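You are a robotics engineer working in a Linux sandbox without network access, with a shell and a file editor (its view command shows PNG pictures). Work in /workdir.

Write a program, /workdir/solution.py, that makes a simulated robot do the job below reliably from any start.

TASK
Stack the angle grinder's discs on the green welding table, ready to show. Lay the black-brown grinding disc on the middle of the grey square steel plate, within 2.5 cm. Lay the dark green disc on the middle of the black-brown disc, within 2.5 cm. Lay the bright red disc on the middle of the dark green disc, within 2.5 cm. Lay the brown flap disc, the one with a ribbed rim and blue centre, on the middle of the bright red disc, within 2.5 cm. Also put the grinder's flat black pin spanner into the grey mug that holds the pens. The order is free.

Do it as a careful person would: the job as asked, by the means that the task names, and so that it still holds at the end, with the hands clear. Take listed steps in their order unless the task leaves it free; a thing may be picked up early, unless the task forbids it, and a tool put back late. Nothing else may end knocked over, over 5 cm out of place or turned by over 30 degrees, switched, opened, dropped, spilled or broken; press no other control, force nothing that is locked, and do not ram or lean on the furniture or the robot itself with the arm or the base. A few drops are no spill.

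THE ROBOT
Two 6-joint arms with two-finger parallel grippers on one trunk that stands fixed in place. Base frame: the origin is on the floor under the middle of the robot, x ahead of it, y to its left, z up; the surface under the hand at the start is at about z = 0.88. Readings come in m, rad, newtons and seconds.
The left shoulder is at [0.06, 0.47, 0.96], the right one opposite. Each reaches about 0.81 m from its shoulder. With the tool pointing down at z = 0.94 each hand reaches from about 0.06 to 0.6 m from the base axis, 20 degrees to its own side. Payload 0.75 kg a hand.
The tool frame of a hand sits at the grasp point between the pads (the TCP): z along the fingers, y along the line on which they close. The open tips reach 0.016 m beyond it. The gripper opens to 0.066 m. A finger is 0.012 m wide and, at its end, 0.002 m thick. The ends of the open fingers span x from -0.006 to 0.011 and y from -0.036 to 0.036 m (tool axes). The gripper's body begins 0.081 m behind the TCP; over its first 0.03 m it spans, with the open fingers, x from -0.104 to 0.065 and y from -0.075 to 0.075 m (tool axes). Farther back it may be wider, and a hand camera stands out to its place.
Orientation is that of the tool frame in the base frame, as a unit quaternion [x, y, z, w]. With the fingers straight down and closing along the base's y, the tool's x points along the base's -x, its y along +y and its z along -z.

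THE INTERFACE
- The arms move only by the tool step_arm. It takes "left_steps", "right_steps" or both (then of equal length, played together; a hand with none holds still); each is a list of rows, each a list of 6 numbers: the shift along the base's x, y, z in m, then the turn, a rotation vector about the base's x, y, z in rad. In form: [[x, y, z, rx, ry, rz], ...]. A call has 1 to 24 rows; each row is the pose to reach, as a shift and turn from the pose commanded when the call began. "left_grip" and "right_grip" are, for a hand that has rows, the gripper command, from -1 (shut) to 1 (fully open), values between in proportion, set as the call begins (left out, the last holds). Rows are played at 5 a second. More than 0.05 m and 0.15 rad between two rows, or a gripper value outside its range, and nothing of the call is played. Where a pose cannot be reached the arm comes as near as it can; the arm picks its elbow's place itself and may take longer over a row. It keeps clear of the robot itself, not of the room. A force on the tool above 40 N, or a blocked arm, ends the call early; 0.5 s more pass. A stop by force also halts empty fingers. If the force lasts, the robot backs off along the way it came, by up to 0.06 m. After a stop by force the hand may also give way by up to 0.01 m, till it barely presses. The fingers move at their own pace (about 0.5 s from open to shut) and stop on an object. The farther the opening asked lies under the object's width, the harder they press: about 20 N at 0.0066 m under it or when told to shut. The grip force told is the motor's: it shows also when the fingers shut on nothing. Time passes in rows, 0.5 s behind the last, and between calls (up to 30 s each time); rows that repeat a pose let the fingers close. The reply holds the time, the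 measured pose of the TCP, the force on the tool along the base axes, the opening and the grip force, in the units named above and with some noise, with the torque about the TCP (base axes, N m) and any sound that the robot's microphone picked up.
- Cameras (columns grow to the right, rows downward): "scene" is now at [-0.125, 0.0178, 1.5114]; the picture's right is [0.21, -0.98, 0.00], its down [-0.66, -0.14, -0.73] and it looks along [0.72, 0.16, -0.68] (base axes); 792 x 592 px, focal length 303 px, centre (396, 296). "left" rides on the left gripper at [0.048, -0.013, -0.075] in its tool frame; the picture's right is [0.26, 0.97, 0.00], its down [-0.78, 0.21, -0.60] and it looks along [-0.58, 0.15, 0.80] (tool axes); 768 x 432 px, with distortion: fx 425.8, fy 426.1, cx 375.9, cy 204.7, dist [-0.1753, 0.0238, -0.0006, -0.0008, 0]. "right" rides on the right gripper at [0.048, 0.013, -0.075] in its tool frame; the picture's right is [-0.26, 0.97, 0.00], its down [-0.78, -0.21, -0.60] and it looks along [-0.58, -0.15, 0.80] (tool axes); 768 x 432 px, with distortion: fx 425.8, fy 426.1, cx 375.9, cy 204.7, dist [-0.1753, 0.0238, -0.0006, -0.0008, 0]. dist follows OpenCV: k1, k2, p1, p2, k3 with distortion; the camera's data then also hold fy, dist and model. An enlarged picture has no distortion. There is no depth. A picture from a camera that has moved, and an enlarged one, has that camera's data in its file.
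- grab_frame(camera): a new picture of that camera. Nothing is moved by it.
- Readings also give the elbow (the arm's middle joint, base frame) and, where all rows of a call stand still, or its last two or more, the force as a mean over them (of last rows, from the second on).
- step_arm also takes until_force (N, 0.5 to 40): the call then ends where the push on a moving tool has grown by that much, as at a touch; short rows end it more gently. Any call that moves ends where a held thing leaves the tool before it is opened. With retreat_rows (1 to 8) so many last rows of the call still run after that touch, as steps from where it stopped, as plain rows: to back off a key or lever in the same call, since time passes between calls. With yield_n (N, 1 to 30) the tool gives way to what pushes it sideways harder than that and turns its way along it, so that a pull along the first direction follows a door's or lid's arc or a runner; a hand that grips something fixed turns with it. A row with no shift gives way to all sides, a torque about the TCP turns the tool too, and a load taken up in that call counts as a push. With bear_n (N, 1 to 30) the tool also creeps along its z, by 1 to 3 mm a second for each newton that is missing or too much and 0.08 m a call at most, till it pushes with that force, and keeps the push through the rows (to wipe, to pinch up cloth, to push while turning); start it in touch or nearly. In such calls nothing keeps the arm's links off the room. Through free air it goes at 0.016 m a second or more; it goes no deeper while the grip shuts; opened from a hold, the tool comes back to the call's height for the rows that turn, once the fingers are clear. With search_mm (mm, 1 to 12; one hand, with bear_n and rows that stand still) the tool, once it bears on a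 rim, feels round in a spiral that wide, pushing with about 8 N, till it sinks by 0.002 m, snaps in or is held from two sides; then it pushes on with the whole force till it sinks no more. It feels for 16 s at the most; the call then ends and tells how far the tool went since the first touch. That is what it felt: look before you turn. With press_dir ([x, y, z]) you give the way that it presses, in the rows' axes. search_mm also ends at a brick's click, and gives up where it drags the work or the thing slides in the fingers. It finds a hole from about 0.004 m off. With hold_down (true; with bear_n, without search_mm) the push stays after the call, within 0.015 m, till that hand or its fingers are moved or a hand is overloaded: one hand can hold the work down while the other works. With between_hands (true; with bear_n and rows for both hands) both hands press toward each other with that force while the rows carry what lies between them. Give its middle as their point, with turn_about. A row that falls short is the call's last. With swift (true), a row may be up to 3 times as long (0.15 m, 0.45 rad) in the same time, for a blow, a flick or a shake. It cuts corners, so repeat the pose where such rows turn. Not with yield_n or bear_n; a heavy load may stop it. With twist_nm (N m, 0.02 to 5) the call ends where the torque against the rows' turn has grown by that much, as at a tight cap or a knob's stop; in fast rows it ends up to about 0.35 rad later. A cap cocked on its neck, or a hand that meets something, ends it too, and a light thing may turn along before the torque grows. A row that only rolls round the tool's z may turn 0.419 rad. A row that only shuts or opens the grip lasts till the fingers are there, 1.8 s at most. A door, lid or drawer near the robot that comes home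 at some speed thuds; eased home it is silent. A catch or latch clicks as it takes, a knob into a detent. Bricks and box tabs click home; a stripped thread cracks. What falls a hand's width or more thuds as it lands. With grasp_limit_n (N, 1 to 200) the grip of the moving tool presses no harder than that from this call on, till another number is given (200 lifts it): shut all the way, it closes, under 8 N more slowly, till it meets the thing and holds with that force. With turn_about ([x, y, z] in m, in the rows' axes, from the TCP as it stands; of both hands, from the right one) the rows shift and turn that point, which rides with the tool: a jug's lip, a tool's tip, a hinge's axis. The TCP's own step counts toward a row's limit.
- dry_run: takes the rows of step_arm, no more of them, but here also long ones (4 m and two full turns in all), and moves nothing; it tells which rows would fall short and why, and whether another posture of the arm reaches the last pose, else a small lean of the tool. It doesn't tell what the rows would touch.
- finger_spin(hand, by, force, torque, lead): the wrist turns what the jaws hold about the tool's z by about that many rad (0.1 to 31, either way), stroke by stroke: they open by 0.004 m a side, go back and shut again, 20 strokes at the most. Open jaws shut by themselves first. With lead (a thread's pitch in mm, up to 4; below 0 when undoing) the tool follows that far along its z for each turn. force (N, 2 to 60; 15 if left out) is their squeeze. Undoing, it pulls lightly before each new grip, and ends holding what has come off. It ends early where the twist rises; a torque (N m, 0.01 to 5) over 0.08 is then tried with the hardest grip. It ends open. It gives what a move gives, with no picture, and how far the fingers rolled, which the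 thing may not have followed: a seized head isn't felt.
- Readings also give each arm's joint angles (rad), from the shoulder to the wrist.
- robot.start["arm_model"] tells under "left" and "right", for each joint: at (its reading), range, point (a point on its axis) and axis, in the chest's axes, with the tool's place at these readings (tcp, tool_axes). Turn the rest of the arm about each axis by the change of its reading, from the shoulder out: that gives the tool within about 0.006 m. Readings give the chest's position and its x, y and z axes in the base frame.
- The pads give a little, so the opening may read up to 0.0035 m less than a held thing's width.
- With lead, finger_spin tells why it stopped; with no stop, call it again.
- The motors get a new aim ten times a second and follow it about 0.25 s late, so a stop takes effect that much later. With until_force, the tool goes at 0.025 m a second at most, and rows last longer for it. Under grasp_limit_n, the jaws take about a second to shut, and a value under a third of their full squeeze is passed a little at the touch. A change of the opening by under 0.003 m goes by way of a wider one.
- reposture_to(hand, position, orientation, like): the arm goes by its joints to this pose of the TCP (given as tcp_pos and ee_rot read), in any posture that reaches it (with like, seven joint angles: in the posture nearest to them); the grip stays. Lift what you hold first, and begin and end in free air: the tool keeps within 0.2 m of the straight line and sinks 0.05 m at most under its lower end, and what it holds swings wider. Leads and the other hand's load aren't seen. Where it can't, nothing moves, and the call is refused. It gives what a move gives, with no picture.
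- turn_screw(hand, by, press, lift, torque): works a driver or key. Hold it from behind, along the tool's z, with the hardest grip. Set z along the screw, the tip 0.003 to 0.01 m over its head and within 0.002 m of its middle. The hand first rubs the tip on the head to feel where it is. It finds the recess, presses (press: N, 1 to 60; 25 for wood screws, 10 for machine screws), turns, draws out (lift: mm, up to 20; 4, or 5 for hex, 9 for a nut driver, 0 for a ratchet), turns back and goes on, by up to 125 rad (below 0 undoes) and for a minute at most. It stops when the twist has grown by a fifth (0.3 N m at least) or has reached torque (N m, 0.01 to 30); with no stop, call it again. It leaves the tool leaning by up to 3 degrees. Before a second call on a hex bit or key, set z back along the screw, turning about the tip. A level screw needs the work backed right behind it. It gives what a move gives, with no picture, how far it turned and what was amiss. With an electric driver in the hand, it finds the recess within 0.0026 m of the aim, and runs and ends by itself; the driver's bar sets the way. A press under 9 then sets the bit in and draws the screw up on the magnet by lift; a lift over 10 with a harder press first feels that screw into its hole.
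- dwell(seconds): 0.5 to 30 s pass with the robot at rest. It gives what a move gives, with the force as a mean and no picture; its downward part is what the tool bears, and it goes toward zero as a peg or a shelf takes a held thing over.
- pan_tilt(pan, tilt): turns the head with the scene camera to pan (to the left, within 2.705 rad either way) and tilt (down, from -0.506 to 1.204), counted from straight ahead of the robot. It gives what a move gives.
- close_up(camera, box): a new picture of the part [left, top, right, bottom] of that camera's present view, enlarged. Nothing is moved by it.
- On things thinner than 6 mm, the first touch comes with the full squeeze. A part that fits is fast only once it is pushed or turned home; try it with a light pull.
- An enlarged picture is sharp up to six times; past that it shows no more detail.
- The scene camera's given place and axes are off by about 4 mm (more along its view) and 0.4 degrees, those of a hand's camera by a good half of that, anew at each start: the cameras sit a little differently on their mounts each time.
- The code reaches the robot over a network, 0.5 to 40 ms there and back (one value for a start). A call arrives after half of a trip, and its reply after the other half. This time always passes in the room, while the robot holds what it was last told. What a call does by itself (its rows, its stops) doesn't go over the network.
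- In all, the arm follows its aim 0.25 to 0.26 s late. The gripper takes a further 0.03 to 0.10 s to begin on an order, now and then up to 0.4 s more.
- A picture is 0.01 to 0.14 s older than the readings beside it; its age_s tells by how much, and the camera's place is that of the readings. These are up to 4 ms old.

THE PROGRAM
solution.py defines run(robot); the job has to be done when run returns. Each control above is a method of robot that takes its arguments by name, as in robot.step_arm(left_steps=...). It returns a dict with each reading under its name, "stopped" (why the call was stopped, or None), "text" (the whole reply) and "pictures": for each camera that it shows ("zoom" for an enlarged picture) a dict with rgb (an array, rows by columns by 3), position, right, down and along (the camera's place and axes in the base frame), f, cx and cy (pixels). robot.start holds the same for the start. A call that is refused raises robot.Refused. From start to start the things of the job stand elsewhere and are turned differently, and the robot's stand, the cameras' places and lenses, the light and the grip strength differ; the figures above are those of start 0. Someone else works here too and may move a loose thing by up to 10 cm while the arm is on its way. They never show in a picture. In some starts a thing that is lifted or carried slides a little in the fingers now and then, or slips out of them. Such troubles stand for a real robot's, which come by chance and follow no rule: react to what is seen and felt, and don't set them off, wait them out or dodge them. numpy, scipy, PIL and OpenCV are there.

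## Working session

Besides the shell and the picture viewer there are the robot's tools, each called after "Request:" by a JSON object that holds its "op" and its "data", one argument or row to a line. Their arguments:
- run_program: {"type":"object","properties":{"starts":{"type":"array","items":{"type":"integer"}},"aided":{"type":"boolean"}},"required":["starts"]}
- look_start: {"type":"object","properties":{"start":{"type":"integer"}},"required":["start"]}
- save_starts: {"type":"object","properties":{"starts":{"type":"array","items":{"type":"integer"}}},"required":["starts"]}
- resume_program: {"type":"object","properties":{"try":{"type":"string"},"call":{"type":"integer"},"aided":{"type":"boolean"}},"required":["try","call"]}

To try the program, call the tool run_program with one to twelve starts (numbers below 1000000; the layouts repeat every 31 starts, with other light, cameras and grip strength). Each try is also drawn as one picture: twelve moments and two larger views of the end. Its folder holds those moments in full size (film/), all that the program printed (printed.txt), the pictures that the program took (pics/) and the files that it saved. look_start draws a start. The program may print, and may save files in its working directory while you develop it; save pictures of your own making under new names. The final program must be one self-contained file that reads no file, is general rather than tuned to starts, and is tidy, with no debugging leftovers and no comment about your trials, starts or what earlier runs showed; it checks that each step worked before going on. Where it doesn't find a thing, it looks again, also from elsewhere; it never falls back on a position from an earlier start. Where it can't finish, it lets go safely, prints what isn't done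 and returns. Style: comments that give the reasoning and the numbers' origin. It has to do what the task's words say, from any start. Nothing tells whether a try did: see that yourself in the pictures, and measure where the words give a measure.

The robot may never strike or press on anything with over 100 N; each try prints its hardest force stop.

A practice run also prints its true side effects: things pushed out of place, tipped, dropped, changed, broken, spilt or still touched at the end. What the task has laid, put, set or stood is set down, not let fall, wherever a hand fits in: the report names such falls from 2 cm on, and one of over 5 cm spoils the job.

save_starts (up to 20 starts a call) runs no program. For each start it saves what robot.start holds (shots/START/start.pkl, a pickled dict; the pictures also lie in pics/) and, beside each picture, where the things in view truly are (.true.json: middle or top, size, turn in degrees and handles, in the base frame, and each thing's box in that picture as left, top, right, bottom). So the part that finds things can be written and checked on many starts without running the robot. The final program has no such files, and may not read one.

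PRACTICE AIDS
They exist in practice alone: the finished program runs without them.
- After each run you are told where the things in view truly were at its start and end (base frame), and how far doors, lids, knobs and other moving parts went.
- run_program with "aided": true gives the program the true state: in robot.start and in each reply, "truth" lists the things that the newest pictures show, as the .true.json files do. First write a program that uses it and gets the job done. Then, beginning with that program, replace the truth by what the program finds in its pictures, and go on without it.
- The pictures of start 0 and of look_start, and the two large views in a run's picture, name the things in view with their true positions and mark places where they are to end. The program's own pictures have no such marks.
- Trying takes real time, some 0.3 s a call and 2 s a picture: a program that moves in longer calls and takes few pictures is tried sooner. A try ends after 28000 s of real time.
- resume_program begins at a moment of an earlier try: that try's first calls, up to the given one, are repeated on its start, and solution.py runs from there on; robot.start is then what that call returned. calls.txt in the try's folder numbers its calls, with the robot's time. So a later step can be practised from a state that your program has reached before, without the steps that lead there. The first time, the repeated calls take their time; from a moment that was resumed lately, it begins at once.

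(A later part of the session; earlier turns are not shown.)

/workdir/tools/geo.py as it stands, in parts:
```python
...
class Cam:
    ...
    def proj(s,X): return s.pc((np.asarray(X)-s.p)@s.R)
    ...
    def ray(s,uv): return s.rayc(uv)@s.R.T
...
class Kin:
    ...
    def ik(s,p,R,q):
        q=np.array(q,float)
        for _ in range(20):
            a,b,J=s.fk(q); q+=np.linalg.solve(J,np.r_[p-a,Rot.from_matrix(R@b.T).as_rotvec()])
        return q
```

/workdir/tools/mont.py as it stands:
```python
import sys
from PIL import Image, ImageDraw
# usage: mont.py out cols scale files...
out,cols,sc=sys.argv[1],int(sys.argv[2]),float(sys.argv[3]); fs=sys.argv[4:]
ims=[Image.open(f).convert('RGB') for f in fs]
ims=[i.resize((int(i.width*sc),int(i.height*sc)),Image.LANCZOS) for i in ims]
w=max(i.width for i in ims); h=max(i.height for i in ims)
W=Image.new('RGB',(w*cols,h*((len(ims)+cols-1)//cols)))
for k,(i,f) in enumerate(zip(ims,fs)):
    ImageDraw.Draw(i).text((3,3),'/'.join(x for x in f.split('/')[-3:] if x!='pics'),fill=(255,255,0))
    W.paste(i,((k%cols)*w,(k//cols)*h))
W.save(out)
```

```bash
cd /workdir; cat > /tmp/b.py <<'E'
import sys; sys.path.insert(0,'tools')
from geo import *
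def frame(n):
    n=n/np.linalg.norm(n); a=np.cross([0,1,0],n); a/=np.linalg.norm(a); return np.c_[a,np.cross(n,a),n]
def samp(im,uv): return cv2.remap(im,uv.astype(np.float32),None,cv2.INTER_LINEAR,borderValue=float('nan'))
def fit(c,c0,R,th):
    im=cv2.GaussianBlur(c.rgb.astype(np.float32),(0,0),0.8); pale=im.min(2); gr=(2*im[...,1]-im[...,0]-im[...,2])/(im.sum(2)+30)
    g=np.arange(-70,71)*0.001; X,Y=np.meshgrid(c0[0]+g,c0[1]+g,indexing='ij')
    top=np.nan_to_num(samp(pale,c.proj(np.c_[X.ravel(),Y.ravel(),np.full(X.size,c0[2])]).reshape(141,141,2)),nan=60)
    r=np.hypot(*np.mgrid[-25:26,-25:26]); k=((r>11)&(r<18.7))*1.0; k2=((r<10)|((r>20)&(r<25)))*1.0; k=k/k.sum()-k2/k2.sum()
    s=cv2.filter2D(top,-1,k); i=np.unravel_index(s.argmax(),s.shape); x=np.array([X[i],Y[i],c0[2],0,0])
    for it,w in enumerate([0.005,0.003,0.006,0.003,0.0015]):
        F=frame(np.r_[x[3:],1]); U=[];Rr=[];H=[]
        for rad,f,sg,thr in [(0.011,pale,1,8),(0.0187,pale,-1,8)]+([(R,gr,1,0.015)] if it>1 else []):
            a=np.linspace(0,2*np.pi,60 if rad<.03 else 120,endpoint=False); d=np.c_[np.cos(a),np.sin(a),0*a]@F.T
            h=np.where((rad>.03)&(((c.p-x[:3])@d.T)>rad),-th,0.)
            o=np.arange(-w,w,0.0002); P=x[:3]+d[:,None]*(rad+o)[None,:,None]+h[:,None,None]*F[:,2]
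            v=samp(f,c.proj(P.reshape(-1,3)).reshape(len(a),-1,2)); gq=sg*(v[:,4:]-v[:,:-4]); ok=np.isfinite(gq).all(1); gq=np.nan_to_num(gq); j=gq.argmax(1); ok&=(gq.max(1)>thr)&(j>0)&(j<gq.shape[1]-1)
            U.append(P[np.arange(len(a)),j+2][ok]); Rr.append(np.full(ok.sum(),rad)); H.append(h[ok])
        U=np.vstack(U)-c.p; Rr=np.hstack(Rr); H=np.hstack(H)
        def res(x):
            F=frame(np.r_[x[3:],1]); o=(c.p-x[:3])@F; u=U@F; P=o+u*((H-o[2])/u[:,2])[:,None]
            return np.r_[np.hypot(P[:,0],P[:,1])-Rr,x[3:]*0.003]
        x=least_squares(res,x,loss='cauchy',f_scale=w/8,x_scale=[1,1,1,20,20]).x
    e=res(x)[:-2]; inl=abs(e)<0.0005
    return x,[int(inl[Rr==q].sum()) for q in (0.011,0.0187,R)],[round(1000*e[inl&(Rr==q)].mean(),2) for q in (0.011,0.0187,R)]
np.set_printoptions(formatter={'float':lambda x:f'{x:5.1f}'},legacy='1.25')
if __name__=='__main__':
  L=pickle.load(open(sys.argv[1]+'/log.pkl','rb')); T={t['name']:np.array(t['centre']) for t in L[0][2]['truth']}
  for h,n,th in [('right','red grinding disc',.006),('left','worn grinding disc',.005)]:
    K=Kin(L[0][2],h); qs=[]
    for t,c,r in L[1:]:
        if t!='frame':
            last=r
            if t=='move': qs.append(np.array(r[h+'_joint angles'])[K.k])
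            continue
        if c!=h: continue
        cam=Cam(r['pictures'][h]); c0=np.r_[T[n][:2],.88+th]; x,ni,me=fit(cam,c0,.0575,th)
        dq=(qs[-1]-qs[-2]) if len(qs)>1 else qs[-1]*0
        print(h[0],1000*(x[:3]-c0),np.degrees(x[3:]),ni,me,np.degrees(qs[-1]).round(),''.join('+' if d>0 else '-' for d in dq))
E
python3 /tmp/b.py runs/003_start0;  python3 /tmp/b.py runs/003_start2
```

```text
r [  8.1 -12.6 -11.2] [ -0.8   3.8] [27, 0, 77] [0.14, nan, 0.01] [ 36.0   5.0 102.0   0.0  72.0  36.0] ------
r [  6.4 -13.1 -10.5] [ -0.7   3.6] [24, 0, 70] [0.09, nan, -0.01] [ 34.0   8.0  99.0   0.0  72.0  34.0] -+----
r [  8.3 -11.3 -10.5] [ -0.4   3.7] [27, 0, 79] [0.18, nan, 0.01] [ 36.0   6.0 103.0   0.0  72.0  36.0] +-+--+
r [  9.6 -12.9 -10.0] [ -0.6   4.0] [28, 0, 73] [0.17, nan, 0.01] [ 37.0   7.0 100.0   0.0  72.0  37.0] ++---+
r [  6.8 -11.3 -10.7] [ -0.6   3.6] [26, 0, 80] [0.12, nan, -0.01] [ 35.0   7.0 103.0   0.0  72.0  34.0] --+---
r [  7.3 -12.5 -11.2] [ -0.6   3.7] [26, 0, 81] [0.14, nan, -0.02] [ 35.0   7.0 100.0   0.0  74.0  35.0] ----+-
r [  7.7 -11.7 -10.4] [ -0.6   3.9] [29, 2, 77] [0.16, 0.07, -0.0] [ 35.0   7.0 103.0   0.0  71.0  35.0] --+---
r [  7.7 -11.6 -10.3] [ -0.5   3.2] [24, 0, 79] [0.09, nan, -0.01] [ 37.0   7.0 100.0  -4.0  79.0  10.0] ++--+-
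r [  5.1 -14.3 -13.5] [ -0.8   3.4] [28, 1, 85] [0.09, 0.42, -0.01] [ 34.0   7.0  94.0  -0.0  85.0  31.0] -+--+-
r [  6.5 -12.5 -15.1] [ -1.1   3.4] [29, 1, 84] [0.16, 0.47, -0.01] [ 32.0   3.0  99.0   7.0  79.0  20.0] ---++-
r [ 12.3 -17.2 -11.7] [  1.2   2.6] [31, 1, 106] [0.12, 0.45, -0.0] [ 39.0   4.0  95.0  -0.0  82.0  52.0] ++--++
r [ 12.7 -15.3 -11.9] [  0.8   2.1] [28, 0, 116] [0.04, nan, 0.01] [ 39.0   4.0  97.0   2.0  85.0  69.0] ++--++
r [  8.8  -9.6 -12.6] [ -0.5   3.8] [26, 0, 82] [0.15, nan, -0.02] [ 36.0  -1.0 109.0  -0.0  68.0  24.0] -+++--
r [ 10.8 -13.6 -11.2] [ -0.7   3.0] [25, 0, 66] [0.1, nan, -0.01] [ 39.0   5.0  98.0   0.0  79.0   5.0] -+-++-
r [ 10.4 -12.3 -13.7] [ -0.9   3.9] [27, 0, 73] [0.14, nan, -0.01] [ 37.0  -1.0 105.0   3.0  70.0  20.0] +-++-+
r [ 13.8 -15.0 -11.3] [  1.5   2.4] [31, 8, 97] [-0.1, 0.4, -0.02] [ 39.0   1.0 101.0   3.0  75.0  57.0] +-+--+
r [ 12.9 -14.4  -9.9] [  1.0   2.2] [31, 0, 111] [0.06, nan, 0.0] [ 41.0   6.0  98.0  -1.0  84.0  74.0] +---++
r [ 11.7 -15.2 -12.8] [  1.3   2.9] [30, 0, 111] [0.15, nan, 0.01] [ 39.0  -0.0 102.0  -2.0  77.0  57.0] +-+---
r [  6.8 -13.3 -11.2] [ -0.8   3.1] [28, 0, 78] [0.16, nan, 0.0] [ 35.0   8.0  97.0   1.0  79.0  26.0] -+-++-
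r [ 10.1 -10.2 -10.9] [ -0.8   3.5] [28, 1, 70] [0.14, -0.23, -0.01] [ 37.0   5.0 105.0   4.0  69.0  13.0] +-+---
r [  8.1 -16.0 -13.1] [  1.9   3.6] [28, 3, 74] [0.09, 0.36, -0.02] [ 36.0   4.0  96.0  -5.0  81.0  41.0] -+--++
r [  7.3 -12.8 -13.0] [ -0.6   4.2] [28, 1, 86] [0.19, -0.05, -0.02] [ 34.0   3.0 104.0   3.0  67.0  54.0] --++-+
l [ -3.5  -3.4  -0.5] [  1.4   1.3] [60, 60, 74] [-0.14, 0.12, -0.02] [ 19.0  -2.0 112.0   1.0  70.0  19.0] ------
l [ -3.4  -4.2  -0.1] [  1.4   1.4] [60, 46, 66] [-0.11, 0.07, 0.01] [ 18.0   0.0 109.0   1.0  70.0  18.0] -+----
l [ -3.6  -2.9  -0.4] [  1.4   1.3] [60, 60, 77] [-0.1, 0.12, -0.0] [ 19.0  -2.0 113.0   1.0  70.0  19.0] +-+--+
l [ -2.4  -3.5  -0.4] [  1.2   1.2] [60, 60, 72] [-0.13, 0.11, -0.01] [ 16.0  -2.0 113.0   1.0  70.0  16.0] --+---
l [ -4.1  -3.2  -0.6] [  1.4   1.5] [60, 54, 73] [-0.12, 0.09, 0.0] [ 20.0  -2.0 112.0   1.0  70.0  20.0] +----+
l [ -3.6  -3.4  -0.5] [  1.4   1.4] [60, 58, 75] [-0.13, 0.11, -0.01] [ 19.0  -2.0 110.0   1.0  73.0  19.0] ----+-
l [ -3.5  -3.5  -0.2] [  1.4   1.5] [60, 54, 73] [-0.12, 0.1, -0.0] [ 19.0  -2.0 113.0   1.0  69.0  19.0] -++---
l [ -3.4  -3.1  -0.1] [  1.4   1.5] [60, 53, 102] [-0.12, 0.11, 0.0] [ 17.0  -2.0 113.0   9.0  70.0  41.0] --++++
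l [ -5.6  -4.1   0.2] [  1.3   1.2] [60, 60, 77] [-0.17, 0.07, -0.01] [ 18.0  -1.0 103.0   6.0  81.0  19.0] -+-+++
l [ -4.4  -3.4  -0.7] [  1.3   1.2] [60, 57, 86] [-0.19, 0.15, -0.02] [ 23.0  -4.0 104.0  -3.0  84.0  34.0] ++--++
l [ -4.0  -3.4  -0.3] [  1.4   0.9] [60, 60, 86] [-0.18, 0.08, -0.01] [ 16.0  -6.0 109.0   3.0  79.0   3.0] ---++-
l [ -4.2  -1.5   0.0] [  1.6   0.5] [60, 59, 107] [-0.19, 0.13, -0.0] [ 16.0  -7.0 111.0   5.0  82.0 -15.0] ---++-
l [ -4.4  -2.4  -0.9] [  1.5   1.7] [60, 54, 89] [-0.12, 0.1, -0.01] [ 24.0  -7.0 116.0  -2.0  69.0  36.0] -+++-+
l [ -2.2  -3.2  -0.3] [  1.1   1.3] [60, 60, 82] [-0.16, 0.11, -0.01] [ 16.0  -8.0 114.0   2.0  74.0  49.0] ++--++
l [ -2.9  -2.9  -1.2] [  1.1   1.6] [60, 56, 79] [-0.16, 0.12, -0.01] [ 23.0  -8.0 112.0  -7.0  75.0  41.0] +-+--+
l [ -3.8  -2.3  -0.7] [  1.4   1.2] [59, 58, 93] [-0.2, 0.13, -0.01] [ 20.0 -10.0 112.0  -3.0  79.0   3.0] +-+-+-
l [ -4.4  -2.0  -0.3] [  1.8   0.4] [60, 59, 89] [-0.17, 0.09, -0.01] [ 15.0  -8.0 113.0   8.0  79.0 -19.0] --+++-
l [ -5.3  -3.1  -0.9] [  1.6   1.1] [60, 60, 80] [-0.18, 0.1, -0.01] [ 21.0  -9.0 111.0  -1.0  77.0   3.0] +-+--+
l [ -3.4  -3.6  -0.1] [  1.3   1.3] [60, 59, 79] [-0.16, 0.11, -0.02] [ 17.0  -1.0 108.0   4.0  76.0  24.0] -+--++
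l [ -1.9  -2.0  -0.7] [  1.2   1.3] [60, 60, 82] [-0.17, 0.15, -0.02] [ 20.0  -5.0 116.0  -4.0  71.0  44.0] +-+--+
l [ -5.6  -4.9   0.0] [  1.8   1.3] [60, 47, 69] [-0.16, 0.05, 0.02] [ 18.0  -5.0 107.0   6.0  74.0  12.0] -+-++-
l [ -4.1  -3.5  -0.8] [  1.3   1.1] [47, 39, 68] [-0.13, 0.07, -0.01] [ 22.0  -3.0 110.0  -6.0  73.0   3.0] ++----
r [  1.9   6.0 -16.0] [ -2.3  -3.5] [25, 1, 77] [0.08, 0.45, 0.0] [ 28.0  -2.0 112.0   0.0  70.0  28.0] ------
r [  3.3   7.1 -17.0] [  0.1  -3.0] [27, 7, 73] [0.05, 0.39, 0.0] [ 26.0  -0.0 110.0   0.0  70.0  26.0] -+----
r [  2.6   5.4 -15.7] [ -2.2  -3.3] [24, 0, 81] [0.1, nan, -0.01] [ 28.0  -3.0 114.0   0.0  70.0  28.0] +-+--+
r [  0.7   5.8 -17.2] [ -1.9  -3.3] [27, 0, 70] [0.13, nan, -0.0] [ 30.0  -1.0 111.0   0.0  70.0  30.0] ++--++
r [  2.8   6.2 -15.3] [ -2.3  -3.6] [25, 0, 79] [0.1, nan, -0.0] [ 26.0  -2.0 113.0   0.0  70.0  26.0] --+---
r [  2.5   6.8 -16.7] [ -2.3  -3.5] [26, 0, 81] [0.14, nan, -0.01] [ 27.0  -2.0 111.0   0.0  73.0  27.0] ----+-
r [  2.2   6.0 -15.5] [ -2.1  -3.6] [25, 0, 77] [0.14, nan, -0.0] [ 27.0  -2.0 113.0   0.0  68.0  27.0] -++---
r [  3.1   8.5 -17.5] [ -2.6  -3.8] [27, 0, 87] [0.13, nan, 0.0] [ 29.0  -1.0 110.0  -4.0  76.0   3.0] ++--+-
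r [  4.9   9.4 -18.7] [ -3.1  -3.6] [28, 2, 77] [0.08, 0.39, 0.0] [ 25.0  -2.0 105.0  -1.0  83.0  23.0] -+--+-
r [  4.6   9.6 -18.1] [ -2.5  -3.1] [27, 2, 87] [0.1, 0.41, -0.0] [ 23.0  -5.0 108.0   7.0  79.0  11.0] ---++-
r [  1.6   7.1 -20.6] [ -2.0  -3.4] [29, 1, 85] [0.16, 0.41, -0.01] [ 32.0  -5.0 106.0  -1.0  81.0  44.0] ++--++
r [  1.6   1.3 -19.5] [ -0.4  -4.8] [27, 5, 115] [0.03, 0.45, -0.01] [ 32.0  -5.0 108.0   1.0  83.0  62.0] ++--++
r [  5.8   7.6 -14.9] [ -2.1  -3.6] [27, 0, 89] [0.16, nan, -0.0] [ 27.0  -9.0 118.0   1.0  67.0  15.0] -+++--
r [  1.3   8.9 -18.7] [ -1.9  -4.1] [27, 0, 71] [0.11, nan, -0.02] [ 32.0  -4.0 110.0   0.0  76.0  -2.0] -+-+--
r [  3.6   8.9 -16.6] [ -1.8  -4.0] [26, 2, 79] [0.12, 0.37, 0.0] [ 28.0 -10.0 115.0   5.0  69.0  10.0] +-++-+
r [  1.9   3.7 -18.6] [  0.5  -4.8] [29, 1, 104] [0.11, 0.5, 0.01] [ 31.0  -9.0 111.0   3.0  75.0  49.0] +-+--+
r [  1.1  -0.7 -18.6] [ -0.9  -4.7] [27, 0, 106] [0.03, nan, -0.0] [ 34.0  -3.0 109.0  -2.0  82.0  67.0] +---++
r [  3.9   7.4 -18.4] [ -2.1  -3.4] [28, 2, 88] [0.1, 0.39, -0.01] [ 30.0  -9.0 111.0  -1.0  76.0  48.0] +-+---
r [  1.7   7.7 -17.7] [ -2.4  -3.6] [27, 3, 83] [0.07, 0.48, 0.0] [ 27.0  -0.0 107.0   1.0  77.0  19.0] ++-++-
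r [  2.1   6.3 -15.6] [ -1.8  -3.3] [24, 0, 71] [0.13, nan, -0.0] [ 28.0  -5.0 115.0   5.0  68.0   4.0] +-++--
r [  5.8   9.8 -19.2] [  0.3  -3.9] [29, 7, 66] [0.04, 0.42, -0.02] [ 28.0  -4.0 106.0  -6.0  79.0  33.0] -+--++
r [  1.8   5.9 -15.6] [ -2.1  -3.3] [27, 0, 79] [0.11, nan, -0.01] [ 25.0  -5.0 113.0   4.0  67.0  45.0] --++-+
l [  0.9   4.1   5.0] [  0.3  -2.5] [60, 60, 75] [-0.1, 0.1, 0.0] [ 19.0  -5.0 114.0   0.0  70.0  18.0] ------
l [  0.4   4.8   4.9] [  0.2  -2.6] [60, 60, 67] [-0.1, 0.1, -0.02] [ 18.0  -2.0 112.0   1.0  70.0  17.0] -+--+-
l [  0.8   3.4   5.0] [  0.4  -2.6] [60, 60, 80] [-0.14, 0.15, 0.0] [ 18.0  -5.0 116.0   1.0  70.0  18.0] +-+--+
l [ -0.8   3.7   4.1] [  0.4  -2.7] [60, 60, 73] [-0.14, 0.14, -0.02] [ 16.0  -5.0 116.0   1.0  70.0  15.0] --+---
l [  1.2   3.8   5.3] [  0.3  -2.6] [60, 55, 77] [-0.08, 0.12, -0.01] [ 19.0  -5.0 115.0   1.0  70.0  19.0] +----+
l [  0.7   4.3   5.0] [  0.2  -2.7] [60, 60, 77] [-0.17, 0.11, -0.0] [ 18.0  -5.0 113.0   1.0  72.0  18.0] ----+-
l [  0.6   3.9   4.9] [  0.3  -2.6] [60, 57, 75] [-0.12, 0.13, 0.01] [ 18.0  -4.0 115.0   1.0  69.0  18.0] -++---
l [  2.2   3.4   4.8] [  0.2  -2.5] [60, 55, 101] [-0.09, 0.11, -0.01] [ 16.0  -4.0 115.0   8.0  70.0  41.0] ---+++
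l [  1.5   6.2   5.3] [  0.3  -2.3] [60, 55, 86] [-0.11, 0.08, -0.01] [ 18.0  -3.0 106.0   6.0  80.0  19.0] -+-+++
l [  2.9   6.1   6.2] [ -0.1  -2.8] [59, 60, 95] [-0.17, 0.1, -0.02] [ 23.0  -6.0 106.0  -4.0  84.0  33.0] ++--++
l [ -1.6   6.2   3.9] [  0.6  -2.7] [60, 60, 82] [-0.19, 0.15, -0.01] [ 15.0  -9.0 112.0   3.0  79.0   2.0] ---++-
l [ -1.7   5.8   4.4] [  0.8  -2.9] [60, 59, 105] [-0.15, 0.12, 0.01] [ 15.0  -9.0 113.0   4.0  82.0 -16.0] ---++-
l [  3.3   2.9   6.2] [  0.2  -2.6] [60, 57, 103] [-0.1, 0.1, -0.01] [ 23.0  -9.0 118.0  -2.0  69.0  35.0] -+++-+
l [  1.3   4.5   3.9] [  0.2  -2.9] [60, 60, 97] [-0.18, 0.16, -0.01] [ 14.0 -10.0 116.0   2.0  75.0  48.0] ++--++
l [  2.5   4.8   5.6] [  0.1  -2.7] [60, 55, 90] [-0.19, 0.13, -0.01] [ 23.0 -11.0 115.0  -7.0  75.0  40.0] +-+--+
l [ -0.5   6.1   4.8] [  0.5  -2.9] [59, 59, 96] [-0.2, 0.15, -0.02] [ 20.0 -12.0 115.0  -3.0  79.0   2.0] +-+-+-
l [ -2.0   5.4   4.0] [  0.6  -2.8] [54, 51, 89] [-0.14, 0.12, 0.01] [ 14.0 -10.0 116.0   7.0  79.0 -20.0] --+++-
l [  0.7   6.7   5.1] [  0.3  -3.1] [59, 60, 78] [-0.19, 0.17, -0.01] [ 21.0 -12.0 114.0  -0.0  76.0   3.0] +-+--+
l [  0.8   4.4   4.8] [  0.2  -2.6] [60, 60, 84] [-0.14, 0.07, -0.01] [ 17.0  -4.0 111.0   3.0  76.0  24.0] -+--++
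l [  1.8   2.3   4.8] [  0.4  -2.7] [60, 59, 86] [-0.11, 0.12, -0.02] [ 19.0  -7.0 118.0  -4.0  71.0  43.0] +-+--+
l [  0.7   7.0   4.9] [  0.2  -2.8] [60, 60, 69] [-0.2, 0.16, -0.01] [ 17.0  -7.0 110.0   6.0  74.0  11.0] -+-++-
l [  0.3   5.9   5.6] [  0.5  -2.8] [60, 45, 70] [-0.14, 0.07, 0.0] [ 22.0  -6.0 113.0  -6.0  72.0   2.0] ++----/tmp/b.py:26: RuntimeWarning: Mean of empty slice.
  return x,[int(inl[Rr==q].sum()) for q in (0.011,0.0187,R)],[round(1000*e[inl&(Rr==q)].mean(),2) for q in (0.011,0.0187,R)]
numpy/_core/_methods.py:144: RuntimeWarning: invalid value encountered in scalar divide
  ret = ret.dtype.type(ret / rcount)
/tmp/b.py:26: RuntimeWarning: Mean of empty slice.
  return x,[int(inl[Rr==q].sum()) for q in (0.011,0.0187,R)],[round(1000*e[inl&(Rr==q)].mean(),2) for q in (0.011,0.0187,R)]
numpy/_core/_methods.py:144: RuntimeWarning: invalid value encountered in scalar divide
  ret = ret.dtype.type(ret / rcount)
```

```bash
cd /workdir; cat > /tmp/a.py <<'E'
import sys; sys.path.insert(0,'tools')
from geo import *
np.set_printoptions(formatter={'float':lambda x:f'{x:5.1f}'})
for run in ['003_start0','003_start2']:
  L=pickle.load(open('runs/'+run+'/log.pkl','rb'))
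  for h in ['left','right']:
    K=Kin(L[0][2],h); Q=[];E=[]
    for t,c,r in L[1:]:
        if t!='move': continue
        p,qq=c[h]; q=np.array(r[h+'_joint angles'])[K.k]; qc=K.ik(p,Rot.from_quat(qq).as_matrix(),q); Q.append(q); E.append(q-qc)
    Q=np.array(Q);E=np.array(E)[1:];D=np.diff(Q,axis=0)
    for lo,hi in [(0.003,0.012),(0.012,9)]:
      o=[]
      for j in range(6):
        a=E[(D[:,j]>lo)&(D[:,j]<hi),j]*1e3;b=E[(D[:,j]<-lo)&(D[:,j]>-hi),j]*1e3
        o.append(f'b{(b.mean()-a.mean())/2:5.1f} c{(a.mean()+b.mean())/2:5.1f} s{(a.std()+b.std())/2:4.1f}' if len(a) and len(b) else ' '*19)
      print(run[-1],h[0],' | '.join(o))
E
python3 /tmp/a.py 2>/dev/null; python3 tools/mont.py /tmp/m.png 4 0.5 shots/{1,2,3,4,5,6}/pics/000_{left,right}.png
```

```text
0 l b  2.6 c-12.9 s 1.2 | b 15.0 c -8.7 s 1.7 | b  6.3 c  8.3 s 3.3 | b  2.2 c 13.2 s 0.9 | b  3.7 c  9.1 s 1.6 | b  4.1 c-15.3 s 1.2
0 l b  4.0 c-12.2 s 3.3 | b 14.2 c -9.8 s 5.2 | b  8.3 c  7.8 s 5.5 | b  4.1 c 11.9 s 5.6 | b  4.4 c  6.5 s 6.5 | b  3.9 c-15.1 s 4.2
0 r b  2.4 c -4.1 s 1.2 | b 15.3 c -3.9 s 4.6 | b  7.9 c 15.5 s 2.5 |                     | b  4.1 c -1.3 s 2.6 | b  2.9 c -8.4 s 1.2
0 r b  2.0 c -4.3 s 4.4 | b 17.0 c -6.0 s 2.6 | b 10.0 c 15.0 s 3.3 | b  0.9 c  4.1 s 6.9 | b  6.1 c -3.1 s 3.9 | b  3.2 c -4.8 s 5.6
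2 l b  2.4 c-13.4 s 1.6 | b 13.2 c -9.5 s 1.7 | b  6.1 c  6.9 s 2.9 | b  2.6 c 11.9 s 3.5 | b  3.0 c  9.3 s 2.7 | b  1.5 c-17.4 s 1.4
2 l b  4.8 c-13.2 s 4.1 | b 13.7 c -8.9 s 4.4 | b  7.5 c  5.1 s 5.1 | b  5.6 c 11.9 s 5.5 | b  3.7 c  8.9 s 6.4 | b  2.5 c-15.9 s 5.5
2 r b  1.8 c -5.6 s 2.8 | b 13.8 c-11.2 s 1.5 | b  5.8 c 14.0 s 3.0 | b -1.5 c 12.0 s 0.0 | b  2.4 c -0.5 s 1.4 | b  2.4 c -5.9 s 1.7
2 r b  2.4 c -6.6 s 5.6 | b 13.7 c-10.0 s 3.0 | b  8.6 c 11.6 s 3.9 | b  1.4 c  7.5 s 8.5 | b  5.2 c  1.1 s 4.1 | b  2.8 c -8.9 s 7.4
```

View /tmp/m.png

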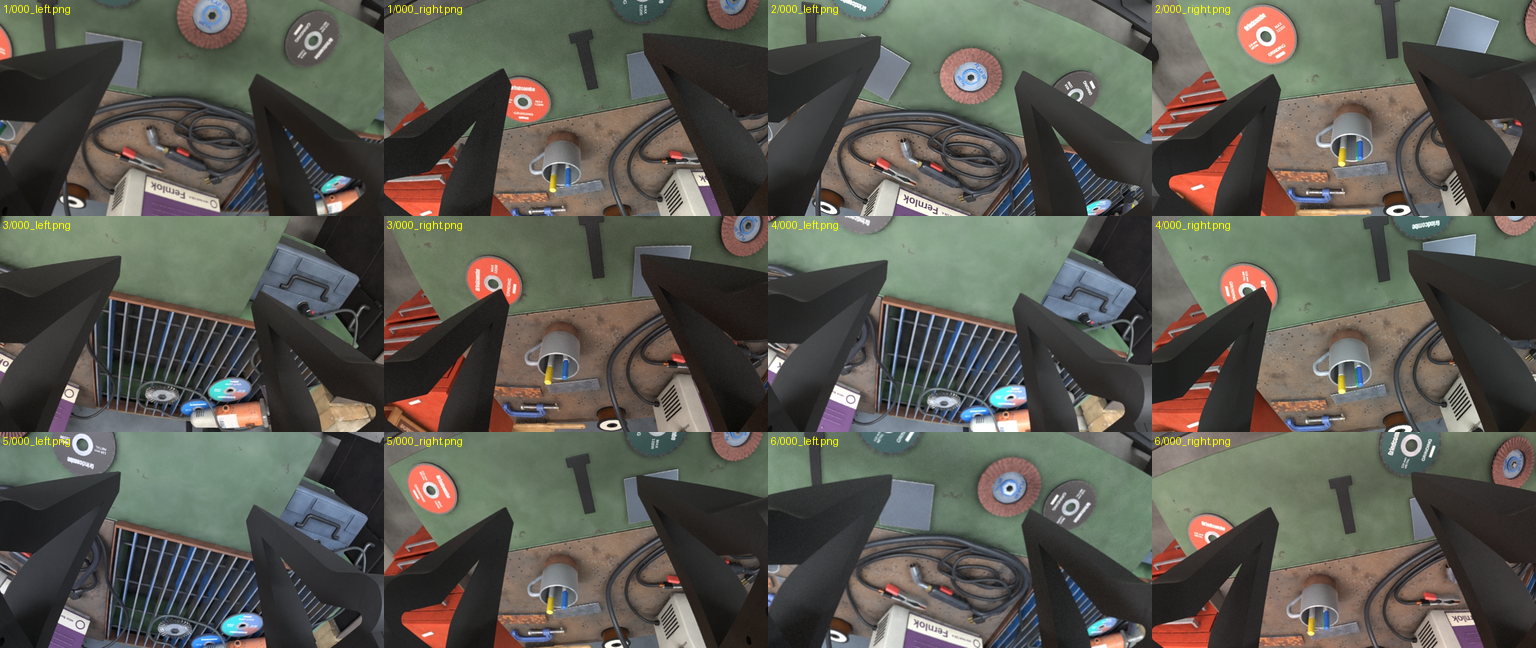

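```bash
cd /workdir; cat > /tmp/a.py <<'E'
import sys; sys.path.insert(0,'tools')
from geo import *
def samp(im,uv): return cv2.remap(im,uv.astype(np.float32),None,cv2.INTER_LINEAR,borderMode=cv2.BORDER_REPLICATE)
data=[]
for s in range(20):
    d=pickle.load(open(f'shots/{s}/start.pkl','rb'))
    for h in ['left','right']:
        c=Cam(d['pictures'][h]); m=d['arm_model'][h]; p=np.array(d[h+'_tcp_pos']); R=Rot.from_quat(d[h+'_ee_rot']).as_matrix()
        c.p=R.T@(c.p-p); c.R=R.T@c.R; data.append((s,h,c,d[h+'_width']))
for h in ['left','right']:
    P=np.array([c.p for s,hh,c,w in data if hh==h]); Rs=Rot.from_matrix([c.R for s,hh,c,w in data if hh==h]); Rm=Rs.mean()
    print(h,P.mean(0)*1e3,P.std(0)*1e3,Rm.as_matrix().T.ravel(),np.degrees((Rs*Rm.inv()).as_rotvec().std(0)),np.std([c.K for s,hh,c,w in data if hh==h],axis=0).max(), Rm.as_quat())
    for s,hh,c,w in data:
        if hh==h: c.p=P.mean(0); c.R=Rm.as_matrix()
print([w for *_,w in data][:10])
def segs(m,sg):
    A=np.array([m[0],.033,m[1]]);B=np.array([m[2],.033,m[3]]);C=B+[m[4],0,-.04];D=A+[m[5],m[6],-.025]
    f=np.array([1,sg,1]); return [(D*f,A*f),(A*f,B*f),(B*f,C*f)]
m=np.array([.0113,.0155,.0015,.0157,-.007,.004,.014])
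off=np.zeros((len(data),3)); ims=[np.log(cv2.GaussianBlur(c.rgb.astype(np.float32),(0,0),1).max(2)+10) for *_,c,w in data]
for it,W in enumerate([28,20,12,6,4]):
    obs=[]
    for k,(s,h,c,w) in enumerate(data):
        o=[]
        for sg in (-1,1):
            for j,(a,b) in enumerate(segs(m,sg)):
                t=np.linspace(.2,.8,8) if j==1 else np.linspace(.08,.92,16)
                uv=c.proj(a+t[:,None]*(b-a)-off[k]); e=uv[-1]-uv[0]; n=np.array([-e[1],e[0]])/np.hypot(*e)*sg
                q=np.arange(-W,W+.1,.25); v=samp(ims[k],uv[:,None]+q[None,:,None]*n); g=v[:,8:]-v[:,:-8]; i=g.argmax(1); ok=g.max(1)>.12
                pts=(uv+q[i+4][:,None]*n)[ok]
                if len(pts): r=c.ray(pts); o.append((sg,j,r/np.linalg.norm(r,axis=1)[:,None]))
        obs.append(o)
    def r1(m,k,of):
        out=[]
        for sg,j,r in obs[k]:
            a,b=segs(m,sg)[j]; n=np.cross(a-data[k][2].p-of,b-a); out.append(426*r@n/np.linalg.norm(n))
        return np.hstack(out)
    for _ in range(3):
        for k in range(len(data)): off[k]=least_squares(lambda x:r1(m,k,x),off[k],loss='cauchy',f_scale=W/8,x_scale=1e-3).x
        off-=off.mean(0)*[1,0,1]
        m=least_squares(lambda x:np.hstack([r1(x,k,off[k]) for k in range(len(data))]),m,loss='cauchy',f_scale=W/8,x_scale=1e-3).x
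    e=np.hstack([r1(m,k,off[k]) for k in range(len(data))]); print(m*1e3,len(e)/40,np.median(abs(e)),(abs(e)<1).mean())
print((off*1e3).round(1).reshape(20,6)[:8], off.std(0)*1e3)
s,h,c,w=data[1]; im=c.rgb.copy()
for sg in (-1,1):
    for a,b in segs(m,sg):
        for u in c.proj(a+np.linspace(0,1,12)[:,None]*(b-a)-off[1]): cv2.circle(im,tuple(np.round(u).astype(int)),1,(255,255,0),-1)
cv2.imwrite('/tmp/m.png',im[...,::-1])
E
python3 /tmp/a.py
```

```text
left [ 47.5537 -12.3929 -75.4847] [0.5441 0.4869 0.1968] [ 0.256   0.9667 -0.0003 -0.7756  0.2053 -0.5969 -0.577   0.153   0.8023] [0.0616 0.0772 0.0894] 1.7053025658242404e-13 [ 0.2492  0.1917 -0.579  -0.7523]
right [ 47.5764  12.6201 -75.5833] [0.22   0.3131 0.1314] [-0.256   0.9667  0.0003 -0.7757 -0.2052 -0.5968 -0.5768 -0.153   0.8024] [0.0721 0.0646 0.0754] 1.7053025658242404e-13 [ 0.1916  0.2492 -0.7523 -0.579 ]
[0.0661, 0.0661, 0.066, 0.066, 0.0659, 0.0659, 0.066, 0.066, 0.066, 0.066]
[ 8.8403 15.6685 -1.267  16.008  -7.8492  4.7759 11.9001] 77.2 0.5680984919958503 0.677461139896373
[ 8.7972 15.8595 -1.3013 15.7592 -8.0648  4.611  12.3213] 79.675 0.4929281603767162 0.7119548164417948
[ 8.8124 15.8259 -1.2713 15.702  -8.3296  4.4476 12.8456] 79.325 0.4393583047168535 0.7548061771194453
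[ 8.8722 15.6391 -1.2656 15.5287 -8.4211  4.4995 12.6594] 78.825 0.3370284024108658 0.7916270218839201
[ 8.853  15.6822 -1.281  15.5665 -8.4553  4.4341 12.9127] 77.1 0.28413951861036646 0.8099870298313878
[[-0.2  1.2 -0.9 -1.7 -0.9 -1.5]
 [ 1.1 -0.6 -1.1 -3.1 -2.4  2.5]
 [-2.   3.   3.3  2.4  0.9 -3.5]
 [-0.5 -0.4  2.2 -1.3 -0.3  2.4]
 [ 3.1  0.9 -0.7 -4.3  0.1  5.4]
 [ 1.1  0.7 -1.6  2.9  0.6 -2.5]
 [-0.1 -1.6  3.8 -0.9 -1.5  4.7]
 [-0.8 -3.1 -0.7  0.6  1.4 -3.1]] [1.8367 1.6801 2.8064]
```

View /tmp/m.png

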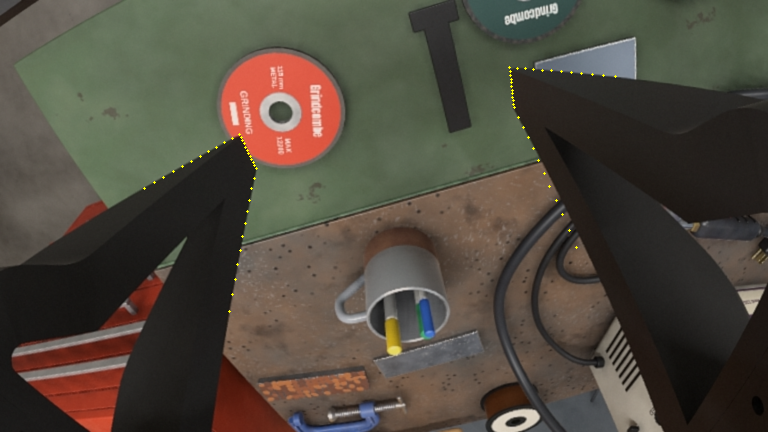

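```bash
cd /workdir; python3 - <<'E'
s=open('/tmp/a.py').read()
s=s.replace("def segs(m,sg):\n","def segs(m,sg):\n    m=m[:8] if sg<0 else m[8:]\n").replace("C=B+[m[4],0,-.04]","C=B+[m[4],m[7],-.04]").replace("m=np.array([.0113,.0155,.0015,.0157,-.007,.004,.014])","m=np.array([.0089,.0157,-.0013,.0157,-.007,.0044,.013,0]*2)").replace("off-=off.mean(0)*[1,0,1]","off-=off.mean(0)").replace("[28,20,12,6,4]","[28,20,16,12,8,6,4]")
open('/tmp/a.py','w').write(s)
E
python3 /tmp/a.py | tail -14
```

```text
[  8.3742  16.8463  -1.9554  16.7    -13.5302   3.8416  14.97     3.3067   9.0678  15.463   -1.1155  15.3191 -15.4318   3.9542  14.5565   4.3059] 79.625 0.30037335464932846 0.9076923076923077
[  8.3722  16.8627  -1.9955  16.744  -13.9252   3.833   14.9591   3.5642   9.0728  15.4409  -1.15    15.3375 -15.09     3.9617  14.5523   4.2302] 79.35 0.27196246491552134 0.9234404536862004
[  8.3673  16.8861  -1.9981  16.7532 -14.0629   3.7427  15.2567   3.647    9.0667  15.4423  -1.1631  15.324  -14.8932   3.9494  14.5949   4.1704] 79.075 0.2537012953080835 0.9396142902307936
[  8.3665  16.9054  -2.0265  16.7247 -14.1625   3.7303  15.257    3.7374   9.0712  15.4459  -1.1819  15.3172 -14.7424   3.9414  14.5769   4.1263] 78.85 0.24725677479839014 0.946417247939125
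[  8.372   16.8867  -2.0322  16.7608 -14.1957   3.7065  15.3385   3.7667   9.0578  15.4555  -1.1807  15.3021 -14.7393   3.9574  14.5611   4.1296] 78.675 0.24269951231326314 0.9574197648554179
[  8.3776  16.911   -2.0452  16.752  -14.2694   3.6754  15.3748   3.8167   9.0656  15.4499  -1.1766  15.3169 -14.7061   3.9319  14.6453   4.1173] 78.35 0.23700660085359276 0.9530950861518825
[[-0.1  1.3 -0.9 -2.  -0.6 -0.7]
 [ 1.1 -0.5 -0.9 -3.1 -1.6  2.2]
 [-2.   3.1  3.3  2.3  1.4 -3. ]
 [-0.5 -0.2  2.4 -1.6  0.   3.4]
 [ 3.2  1.  -0.7 -4.6  0.7  6.2]
 [ 1.2  0.8 -1.6  2.6  0.9 -1.8]
 [ 0.2 -1.8  3.1 -0.9 -0.9  4.6]
 [-0.8 -3.  -0.7  0.3  1.8 -2.5]] [1.8879 1.6472 2.8671]
```

```bash
cd /workdir; mkdir -p src dev; cat > src/10_base.py <<'E'
import cv2
import numpy as np
from scipy.optimize import least_squares
from scipy.spatial.transform import Rotation

TABLE_Z = 0.88
UP = np.array([0.0, 0.0, 1.0])
FINGERS_DOWN = np.diag([-1.0, 1.0, -1.0])


# ---------------------------------------------------------------- geometry

def unit(v):
    v = np.asarray(v, float)
    return v / np.linalg.norm(v, axis=-1, keepdims=True)


def turn(vector):
    return Rotation.from_rotvec(vector).as_matrix()


def turn_vector(matrix):
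    return Rotation.from_matrix(matrix).as_rotvec()


def swing(a, b):
    """Rotation vector of the shortest turn from direction a to direction b."""
    axis = np.cross(a, b)
    size = np.linalg.norm(axis)
    return axis / max(size, 1e-12) * np.arctan2(size, np.dot(a, b))


def wrap(angle):
    return (angle + np.pi) % (2 * np.pi) - np.pi


def heading(angle):
    """Level unit vector(s) at this angle from the x axis."""
    angle = np.asarray(angle, float)
    return np.stack([np.cos(angle), np.sin(angle), 0 * angle], axis=-1)


def bearing(v):
    return np.arctan2(v[1], v[0])


def apart(a, b):
    """Distance seen from above."""
    return float(np.hypot(a[0] - b[0], a[1] - b[1]))


class Pose:
    """A place p and axes R (as columns). Calling it maps points out of its frame."""

    def __init__(self, p, R=None):
        self.p = np.array(p, float)
        self.R = np.eye(3) if R is None else np.array(R, float)

    def __call__(self, points):
        return np.asarray(points, float) @ self.R.T + self.p

    def __mul__(self, other):
        return Pose(self(other.p), self.R @ other.R)

    def inverse(self):
        return Pose(-self.p @ self.R, self.R.T)

    def shifted(self, by):
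        return Pose(self.p + by, self.R)


def tool_axes(yaw, lean=(0, 0, 0)):
    """Fingers down, turned by yaw about the vertical, then leaned by a rotation vector."""
    return turn(lean) @ turn(UP * yaw) @ FINGERS_DOWN


class View:
    """A picture with its camera."""

    def __init__(self, picture):
        self.rgb = np.asarray(picture["rgb"], np.float32)
        axes = np.column_stack([picture["right"], picture["down"], picture["along"]])
        self.pose = Pose(picture["position"], Rotation.from_matrix(axes).as_matrix())
        self.focal = np.array([picture["f"], picture.get("fy", picture["f"])], float)
        self.centre = np.array([picture["cx"], picture["cy"]], float)
        self.dist = np.array(picture.get("dist", np.zeros(5)), float)
        self.free = np.ones(self.rgb.shape[:2], np.float32)  # 0 where the robot hides the room

    def project(self, points):
        c = self.pose.inverse()(points)
        depth = np.maximum(c[..., 2], 1e-3)
        x, y = c[..., 0] / depth, c[..., 1] / depth
        k1, k2, p1, p2, k3 = self.dist
        r2 = x * x + y * y
        gain = 1 + r2 * (k1 + r2 * (k2 + r2 * k3))
        bent = np.stack([x * gain + 2 * p1 * x * y + p2 * (r2 + 2 * x * x),
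                         y * gain + 2 * p2 * x * y + p1 * (r2 + 2 * y * y)], axis=-1)
        return np.clip(bent * self.focal + self.centre, -1e4, 1e4)

    def sample(self, image, points):
        """An image's values at a two-dimensional array of points in space; 0 outside it."""
        return cv2.remap(image, self.project(points).astype(np.float32), None, cv2.INTER_LINEAR)

    def shows(self, points):
        return self.sample(self.free, points) > 0.99

E
cat > src/30_arm.py <<'E'

# ---------------------------------------------------------------- the arms

# Corners of the finger on the tool's +y side, y counted from its tip; fitted to the
# outline in the hand cameras: up the outer front edge, the tip's two corners, up the back edge.
FINGER_OUTLINE = np.array([[0.0125, 0.015, -0.009], [0.0087, 0.0, 0.016],
                           [-0.0016, 0.0, 0.016], [-0.0161, 0.004, -0.024]])
TIP = np.array([0.0035, 0.0, 0.016])    # midway between the finger tips, tool frame
MAX_OPENING = 0.066
# A moving joint stops this far short of its command (rad): its friction over its stiffness.
FRICTION = np.array([0.0025, 0.0145, 0.0075, 0.002, 0.004, 0.003])
JOINTS = [0, 1, 3, 4, 5, 6]             # the third of the seven joints told is a dummy


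class Trouble(Exception):
    """A step did not work out; the caller may look again and retry."""


class Arm:
    def __init__(self, robot, side):
        self.robot, self.side = robot, side
        start = robot.start
        model = start["arm_model"][side]
        chest = Pose(start["chest position"])
        self.zero = np.array(model["at"])[JOINTS]
        self.limits = np.array(model["range"])[JOINTS]
        self.points = chest(np.array(model["point"])[JOINTS])
        self.axes = unit(np.array(model["axis"])[JOINTS])
        self.home = Pose(chest(model["tcp"]), Rotation.from_matrix(np.array(model["tool_axes"]).T).as_matrix())
        self.shoulder = self.points[1]
        self.told_mount = self.home.inverse() * View(start["pictures"][side]).pose
        self.mount = self.told_mount
        self.error = np.zeros(6)        # true joint angles less their readings
        self.droop = np.zeros(6)        # readings less commands, friction aside
        self.push = np.zeros(6)         # the way each joint is being pushed through its friction
        self.command = self.home
        self.q = self.zero
        self.note(start)

    def chain(self, q):
        """The tool's pose and Jacobian at these joint angles."""
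        link, axes, points = Pose(np.zeros(3)), [], []
        for axis, point, angle in zip(self.axes, self.points, q - self.zero):
            axes.append(link.R @ axis)
            points.append(link(point))
            R = cv2.Rodrigues(axis * angle)[0]
            link = link * Pose(point - R @ point, R)
        tool = link * self.home
        return tool, np.vstack([np.cross(axes, tool.p - np.array(points)).T, np.array(axes).T])

    def solve(self, goal, q, damping=1e-3, rounds=15):
        """Joint angles near q for a tool pose, and how far they miss it (m, 1 rad = 0.2 m)."""
        weight = np.array([1, 1, 1, 0.2, 0.2, 0.2])
        for _ in range(rounds):
            tool, J = self.chain(q)
            miss = np.r_[goal.p - tool.p, turn_vector(goal.R @ tool.R.T)] * weight
            if np.linalg.norm(miss) < 2e-5:
                break
            J = J * weight[:, None]
            step = np.linalg.solve(J.T @ J + damping ** 2 * np.eye(6), J.T @ miss)
            q = q + step * min(1, 0.5 / abs(step).max())
        return q, np.linalg.norm(miss)

    def note(self, reply):
        told = Pose(reply[self.side + "_tcp_pos"], Rotation.from_quat(reply[self.side + "_ee_rot"]).as_matrix())
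        self.q = self.solve(told, np.array(reply[self.side + "_joint angles"])[JOINTS], 0.05, 2)[0]
        self.opening = reply[self.side + "_width"]
        self.squeeze = reply[self.side + "_gripper_force"]
        self.force = np.array(reply[self.side + "_contact_force"])

    @property
    def tool(self):
        return self.chain(self.q + self.error)[0]

    def split(self, pose):
        """Place, yaw and lean; the yaw is unwrapped about the middle of the wrist's range."""
        lean = swing(-UP, pose.R[:, 2])
        middle = bearing(pose.p - self.shoulder)
        yaw = bearing(-(turn(-lean) @ pose.R)[:, 0])
        return np.r_[pose.p, middle + wrap(yaw - middle), lean]

    def plan(self, goal, pace, spin):
        a, b = self.split(self.tool), self.split(goal)
        count = int(max(np.linalg.norm((b - a)[:3]) / pace, np.linalg.norm((b - a)[3:]) / spin)) + 1
        path, q = [], self.q + self.error
        for s in np.linspace(a, b, count + 1)[1:]:
            q, miss = self.solve(Pose(s[:3], tool_axes(s[3], s[4:])), q)
            path.append(q - self.error)
            if miss > 0.002 or np.any(path[-1] < self.limits[:, 0]) or np.any(path[-1] > self.limits[:, 1]):
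                raise Trouble("the %s hand cannot reach there" % self.side)
        return path

    def play(self, path, opening=None, **options):
        """Sends joint waypoints, each joint commanded beyond its aim by its friction."""
        commands, before = [], self.q
        for q in path:
            moving = abs(q - before) > 0.0008
            self.push = np.where(moving, np.sign(q - before), self.push * 0.8)
            before = np.where(moving, q, before)
            commands.append(self.chain(q + self.push * FRICTION - self.droop)[0])
        commands.append(commands[-1])
        if opening is not None:
            options[self.side + "_grip"] = float(np.clip(2 * opening / MAX_OPENING - 1, -1, 1))
        for first in range(0, len(commands), 24):
            part = commands[first:first + 24]
            rows = [np.r_[c.p - self.command.p, turn_vector(c.R @ self.command.R.T)].tolist() for c in part]
            reply = self.robot.step_arm(**{self.side + "_steps": rows}, **options)
            self.note(reply)
            if reply["stopped"]:
                self.command = self.chain(self.q - self.droop)[0]
                self.push = np.zeros(6)
                raise Trouble("the %s arm stopped: %s" % (self.side, reply["stopped"]))
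            self.command = part[-1]

    def move(self, goal, pace=0.03, spin=0.12, within=None, opening=None, learn=True):
        for _ in range(4):
            path = self.plan(goal, pace, spin)
            self.play(path, opening)
            if learn:
                self.droop = self.droop + 0.7 * (self.q - path[-1])
            if within is None or np.linalg.norm(self.tool.p - goal.p) < within:
                return

    def grip(self, opening, rows=3, **options):
        options[self.side + "_grip"] = float(np.clip(2 * opening / MAX_OPENING - 1, -1, 1))
        self.note(self.robot.step_arm(**{self.side + "_steps": [[0.0] * 6] * rows}, **options))

    def finger(self, sign, corners=FINGER_OUTLINE):
        return (corners + [0, self.opening / 2, 0]) * [1, sign, 1]

    def look(self):
        view = View(self.robot.grab_frame(camera=self.side)["pictures"][self.side])
        self.q = self.solve(view.pose * self.told_mount.inverse(), self.q, 0.05, 2)[0]
        view.pose = self.tool * self.mount
        return view

    def find_mount(self, view):
        """Finds where the camera sits on the hand from the outline of the fingers."""
        image = np.log(cv2.GaussianBlur(view.rgb, (0, 0), 1).max(axis=2) + 10)
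        points, along = [], []
        for sign in (-1, 1):
            corners = self.finger(sign)
            for a, b in zip(corners, corners[1:]):
                points.append(np.linspace(a, b, 16)[2:-2])
                along.append(np.tile(unit(b - a) * sign, (12, 1)))
        points, along = np.vstack(points), np.vstack(along)

        def pixels(shift, p=points):
            view.pose = self.told_mount.shifted(shift)
            return view.project(p)

        shift = np.zeros(3)
        outward = unit(pixels(shift, points + 1e-4 * along) - pixels(shift))[:, ::-1] * [-1, 1]
        for reach in (36, 20, 10, 5):
            steps = np.arange(-reach, reach, 0.25)
            lines = pixels(shift)[:, None] + steps[:, None] * outward[:, None]
            values = cv2.remap(image, lines.astype(np.float32), None, cv2.INTER_LINEAR)
            rise = values[:, 8:] - values[:, :-8]
            edge = lines[np.arange(len(lines)), rise.argmax(axis=1) + 4]
            seen = rise.max(axis=1) > 0.12
            fit = least_squares(lambda s: np.sum((pixels(s) - edge) * outward, axis=1)[seen], shift,
                                loss="cauchy", f_scale=reach / 8, x_scale=1e-3)
            shift = fit.x
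        good = np.sum(abs(fit.fun) < 1.5) > 0.6 * len(points)
        if good:
            self.mount = self.told_mount.shifted(shift)
        view.pose = self.tool * self.mount
        return good

E
cat > dev/log.py <<'E'

# ---- dev only
import pickle, traceback, time
np.set_printoptions(suppress=True, precision=4, linewidth=170, legacy='1.25')
class Rec:
    def __init__(s, robot):
        s._r=robot; s.start=robot.start; s.Refused=robot.Refused; s.log=[('start',{},s.strip(robot.start))]; s.truth={}; s.upd(robot.start); s.n=0; s.last=robot.start
    def strip(s,r):
        r=dict(r); r['pictures']={c:{k:v for k,v in p.items() if k!='rgb'} for c,p in r.get('pictures',{}).items()}; return r
    def upd(s,r):
        for t in r.get('truth') or []: s.truth[t['name']]=t
    def mark(s,tag,**k): s.log.append(('mark:'+tag,dict(k,n=s.n),{}))
    def __getattr__(s,name):
        f=getattr(s._r,name)
        def g(**k):
            r=f(**k); s.n+=1; s.log.append((name,dict(k,n=s.n),s.strip(r))); s.upd(r)
            if 'time_s' in r: s.last=r
            if r.get('stopped'): print('  [call',s.n,'stopped:',r['stopped'],']')
            return r
        return g
_run=run
def run(robot):
    global REC
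    REC=Rec(robot)
    try: _run(REC)
    except Exception: print('CRASH', traceback.format_exc())
    finally: pickle.dump(REC.log,open('log.pkl','wb'))
E
cat > dev/exp_cal.py <<'E'
def run(robot):
    arms={s:Arm(robot,s) for s in ('left','right')}
    park={s:Pose([.28,y,1.15],tool_axes(0)) for s,y in (('left',.5),('right',-.55))}
    for s,a in arms.items(): a.move(park[s])
    robot.pan_tilt(pan=0,tilt=0.85)
    robot.grab_frame(camera='scene')
    rng=np.random.default_rng(1)
    H=np.array([[x,y,z] for x in(-.11,.07) for y in(-.11,0,.11) for z in(-.075,-.2)]+[[0,.04,.016],[0,-.04,.016]])
    mug=np.array(robot.truth['pen mug']['centre'])
    for s,names in (('left',['worn','green']),('right',['red','green'])):
        a=arms[s]
        for n in names:
            t=robot.truth[n+' grinding disc']; c=np.r_[t['centre'][:2],t['foot_top_z'][1]]
            az=bearing(c-a.shoulder)
            for yaw in np.linspace(-2.4,2.4,9)[::1 if n!='green' else -1]:
                for tr in range(50):
                    R=tool_axes(az+yaw,np.r_[rng.uniform(-.6,.6,2),0])
                    g=Pose(c-R@[-0.012,0,0.09],R); P=g(H)
                    if P[:,2].min()<.93 or min(apart(p,mug) for p in P)<.12 or P[:,0].max()>.62: continue
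                    try:
                        pl=a.plan(g,.03,.12)
                        if min(q[4] for q in pl)<.3: continue
                        if min(apart(p,mug)+(p[2]>1.06) for q in pl for p in a.chain(q)[0](H))<.12: continue
                    except Trouble: continue
                    e=[]
                    for k in range(3):
                        a.move(g); e.append(np.round(1000*(a.tool.p-g.p),1))
                    v=a.look(); ok=a.find_mount(v)
                    robot.mark('look',side=s,name=n,q=a.q,mount=a.mount.p,c=c)
                    print(s,n,*e,np.round(a.droop*1000),ok,np.round(1000*(a.mount.p-a.told_mount.p),1)); break
        if s=='right':
            a.move(Pose([.3,0,1.05],tool_axes(np.pi/2,[0,0,0]))); robot.close_up(camera='scene',box=[260,110,530,310])
        a.move(park[s])
E
cat src/10_base.py src/30_arm.py dev/exp_cal.py dev/log.py > solution.py; python3 -c "import solution"
```

```text
(no output)
```

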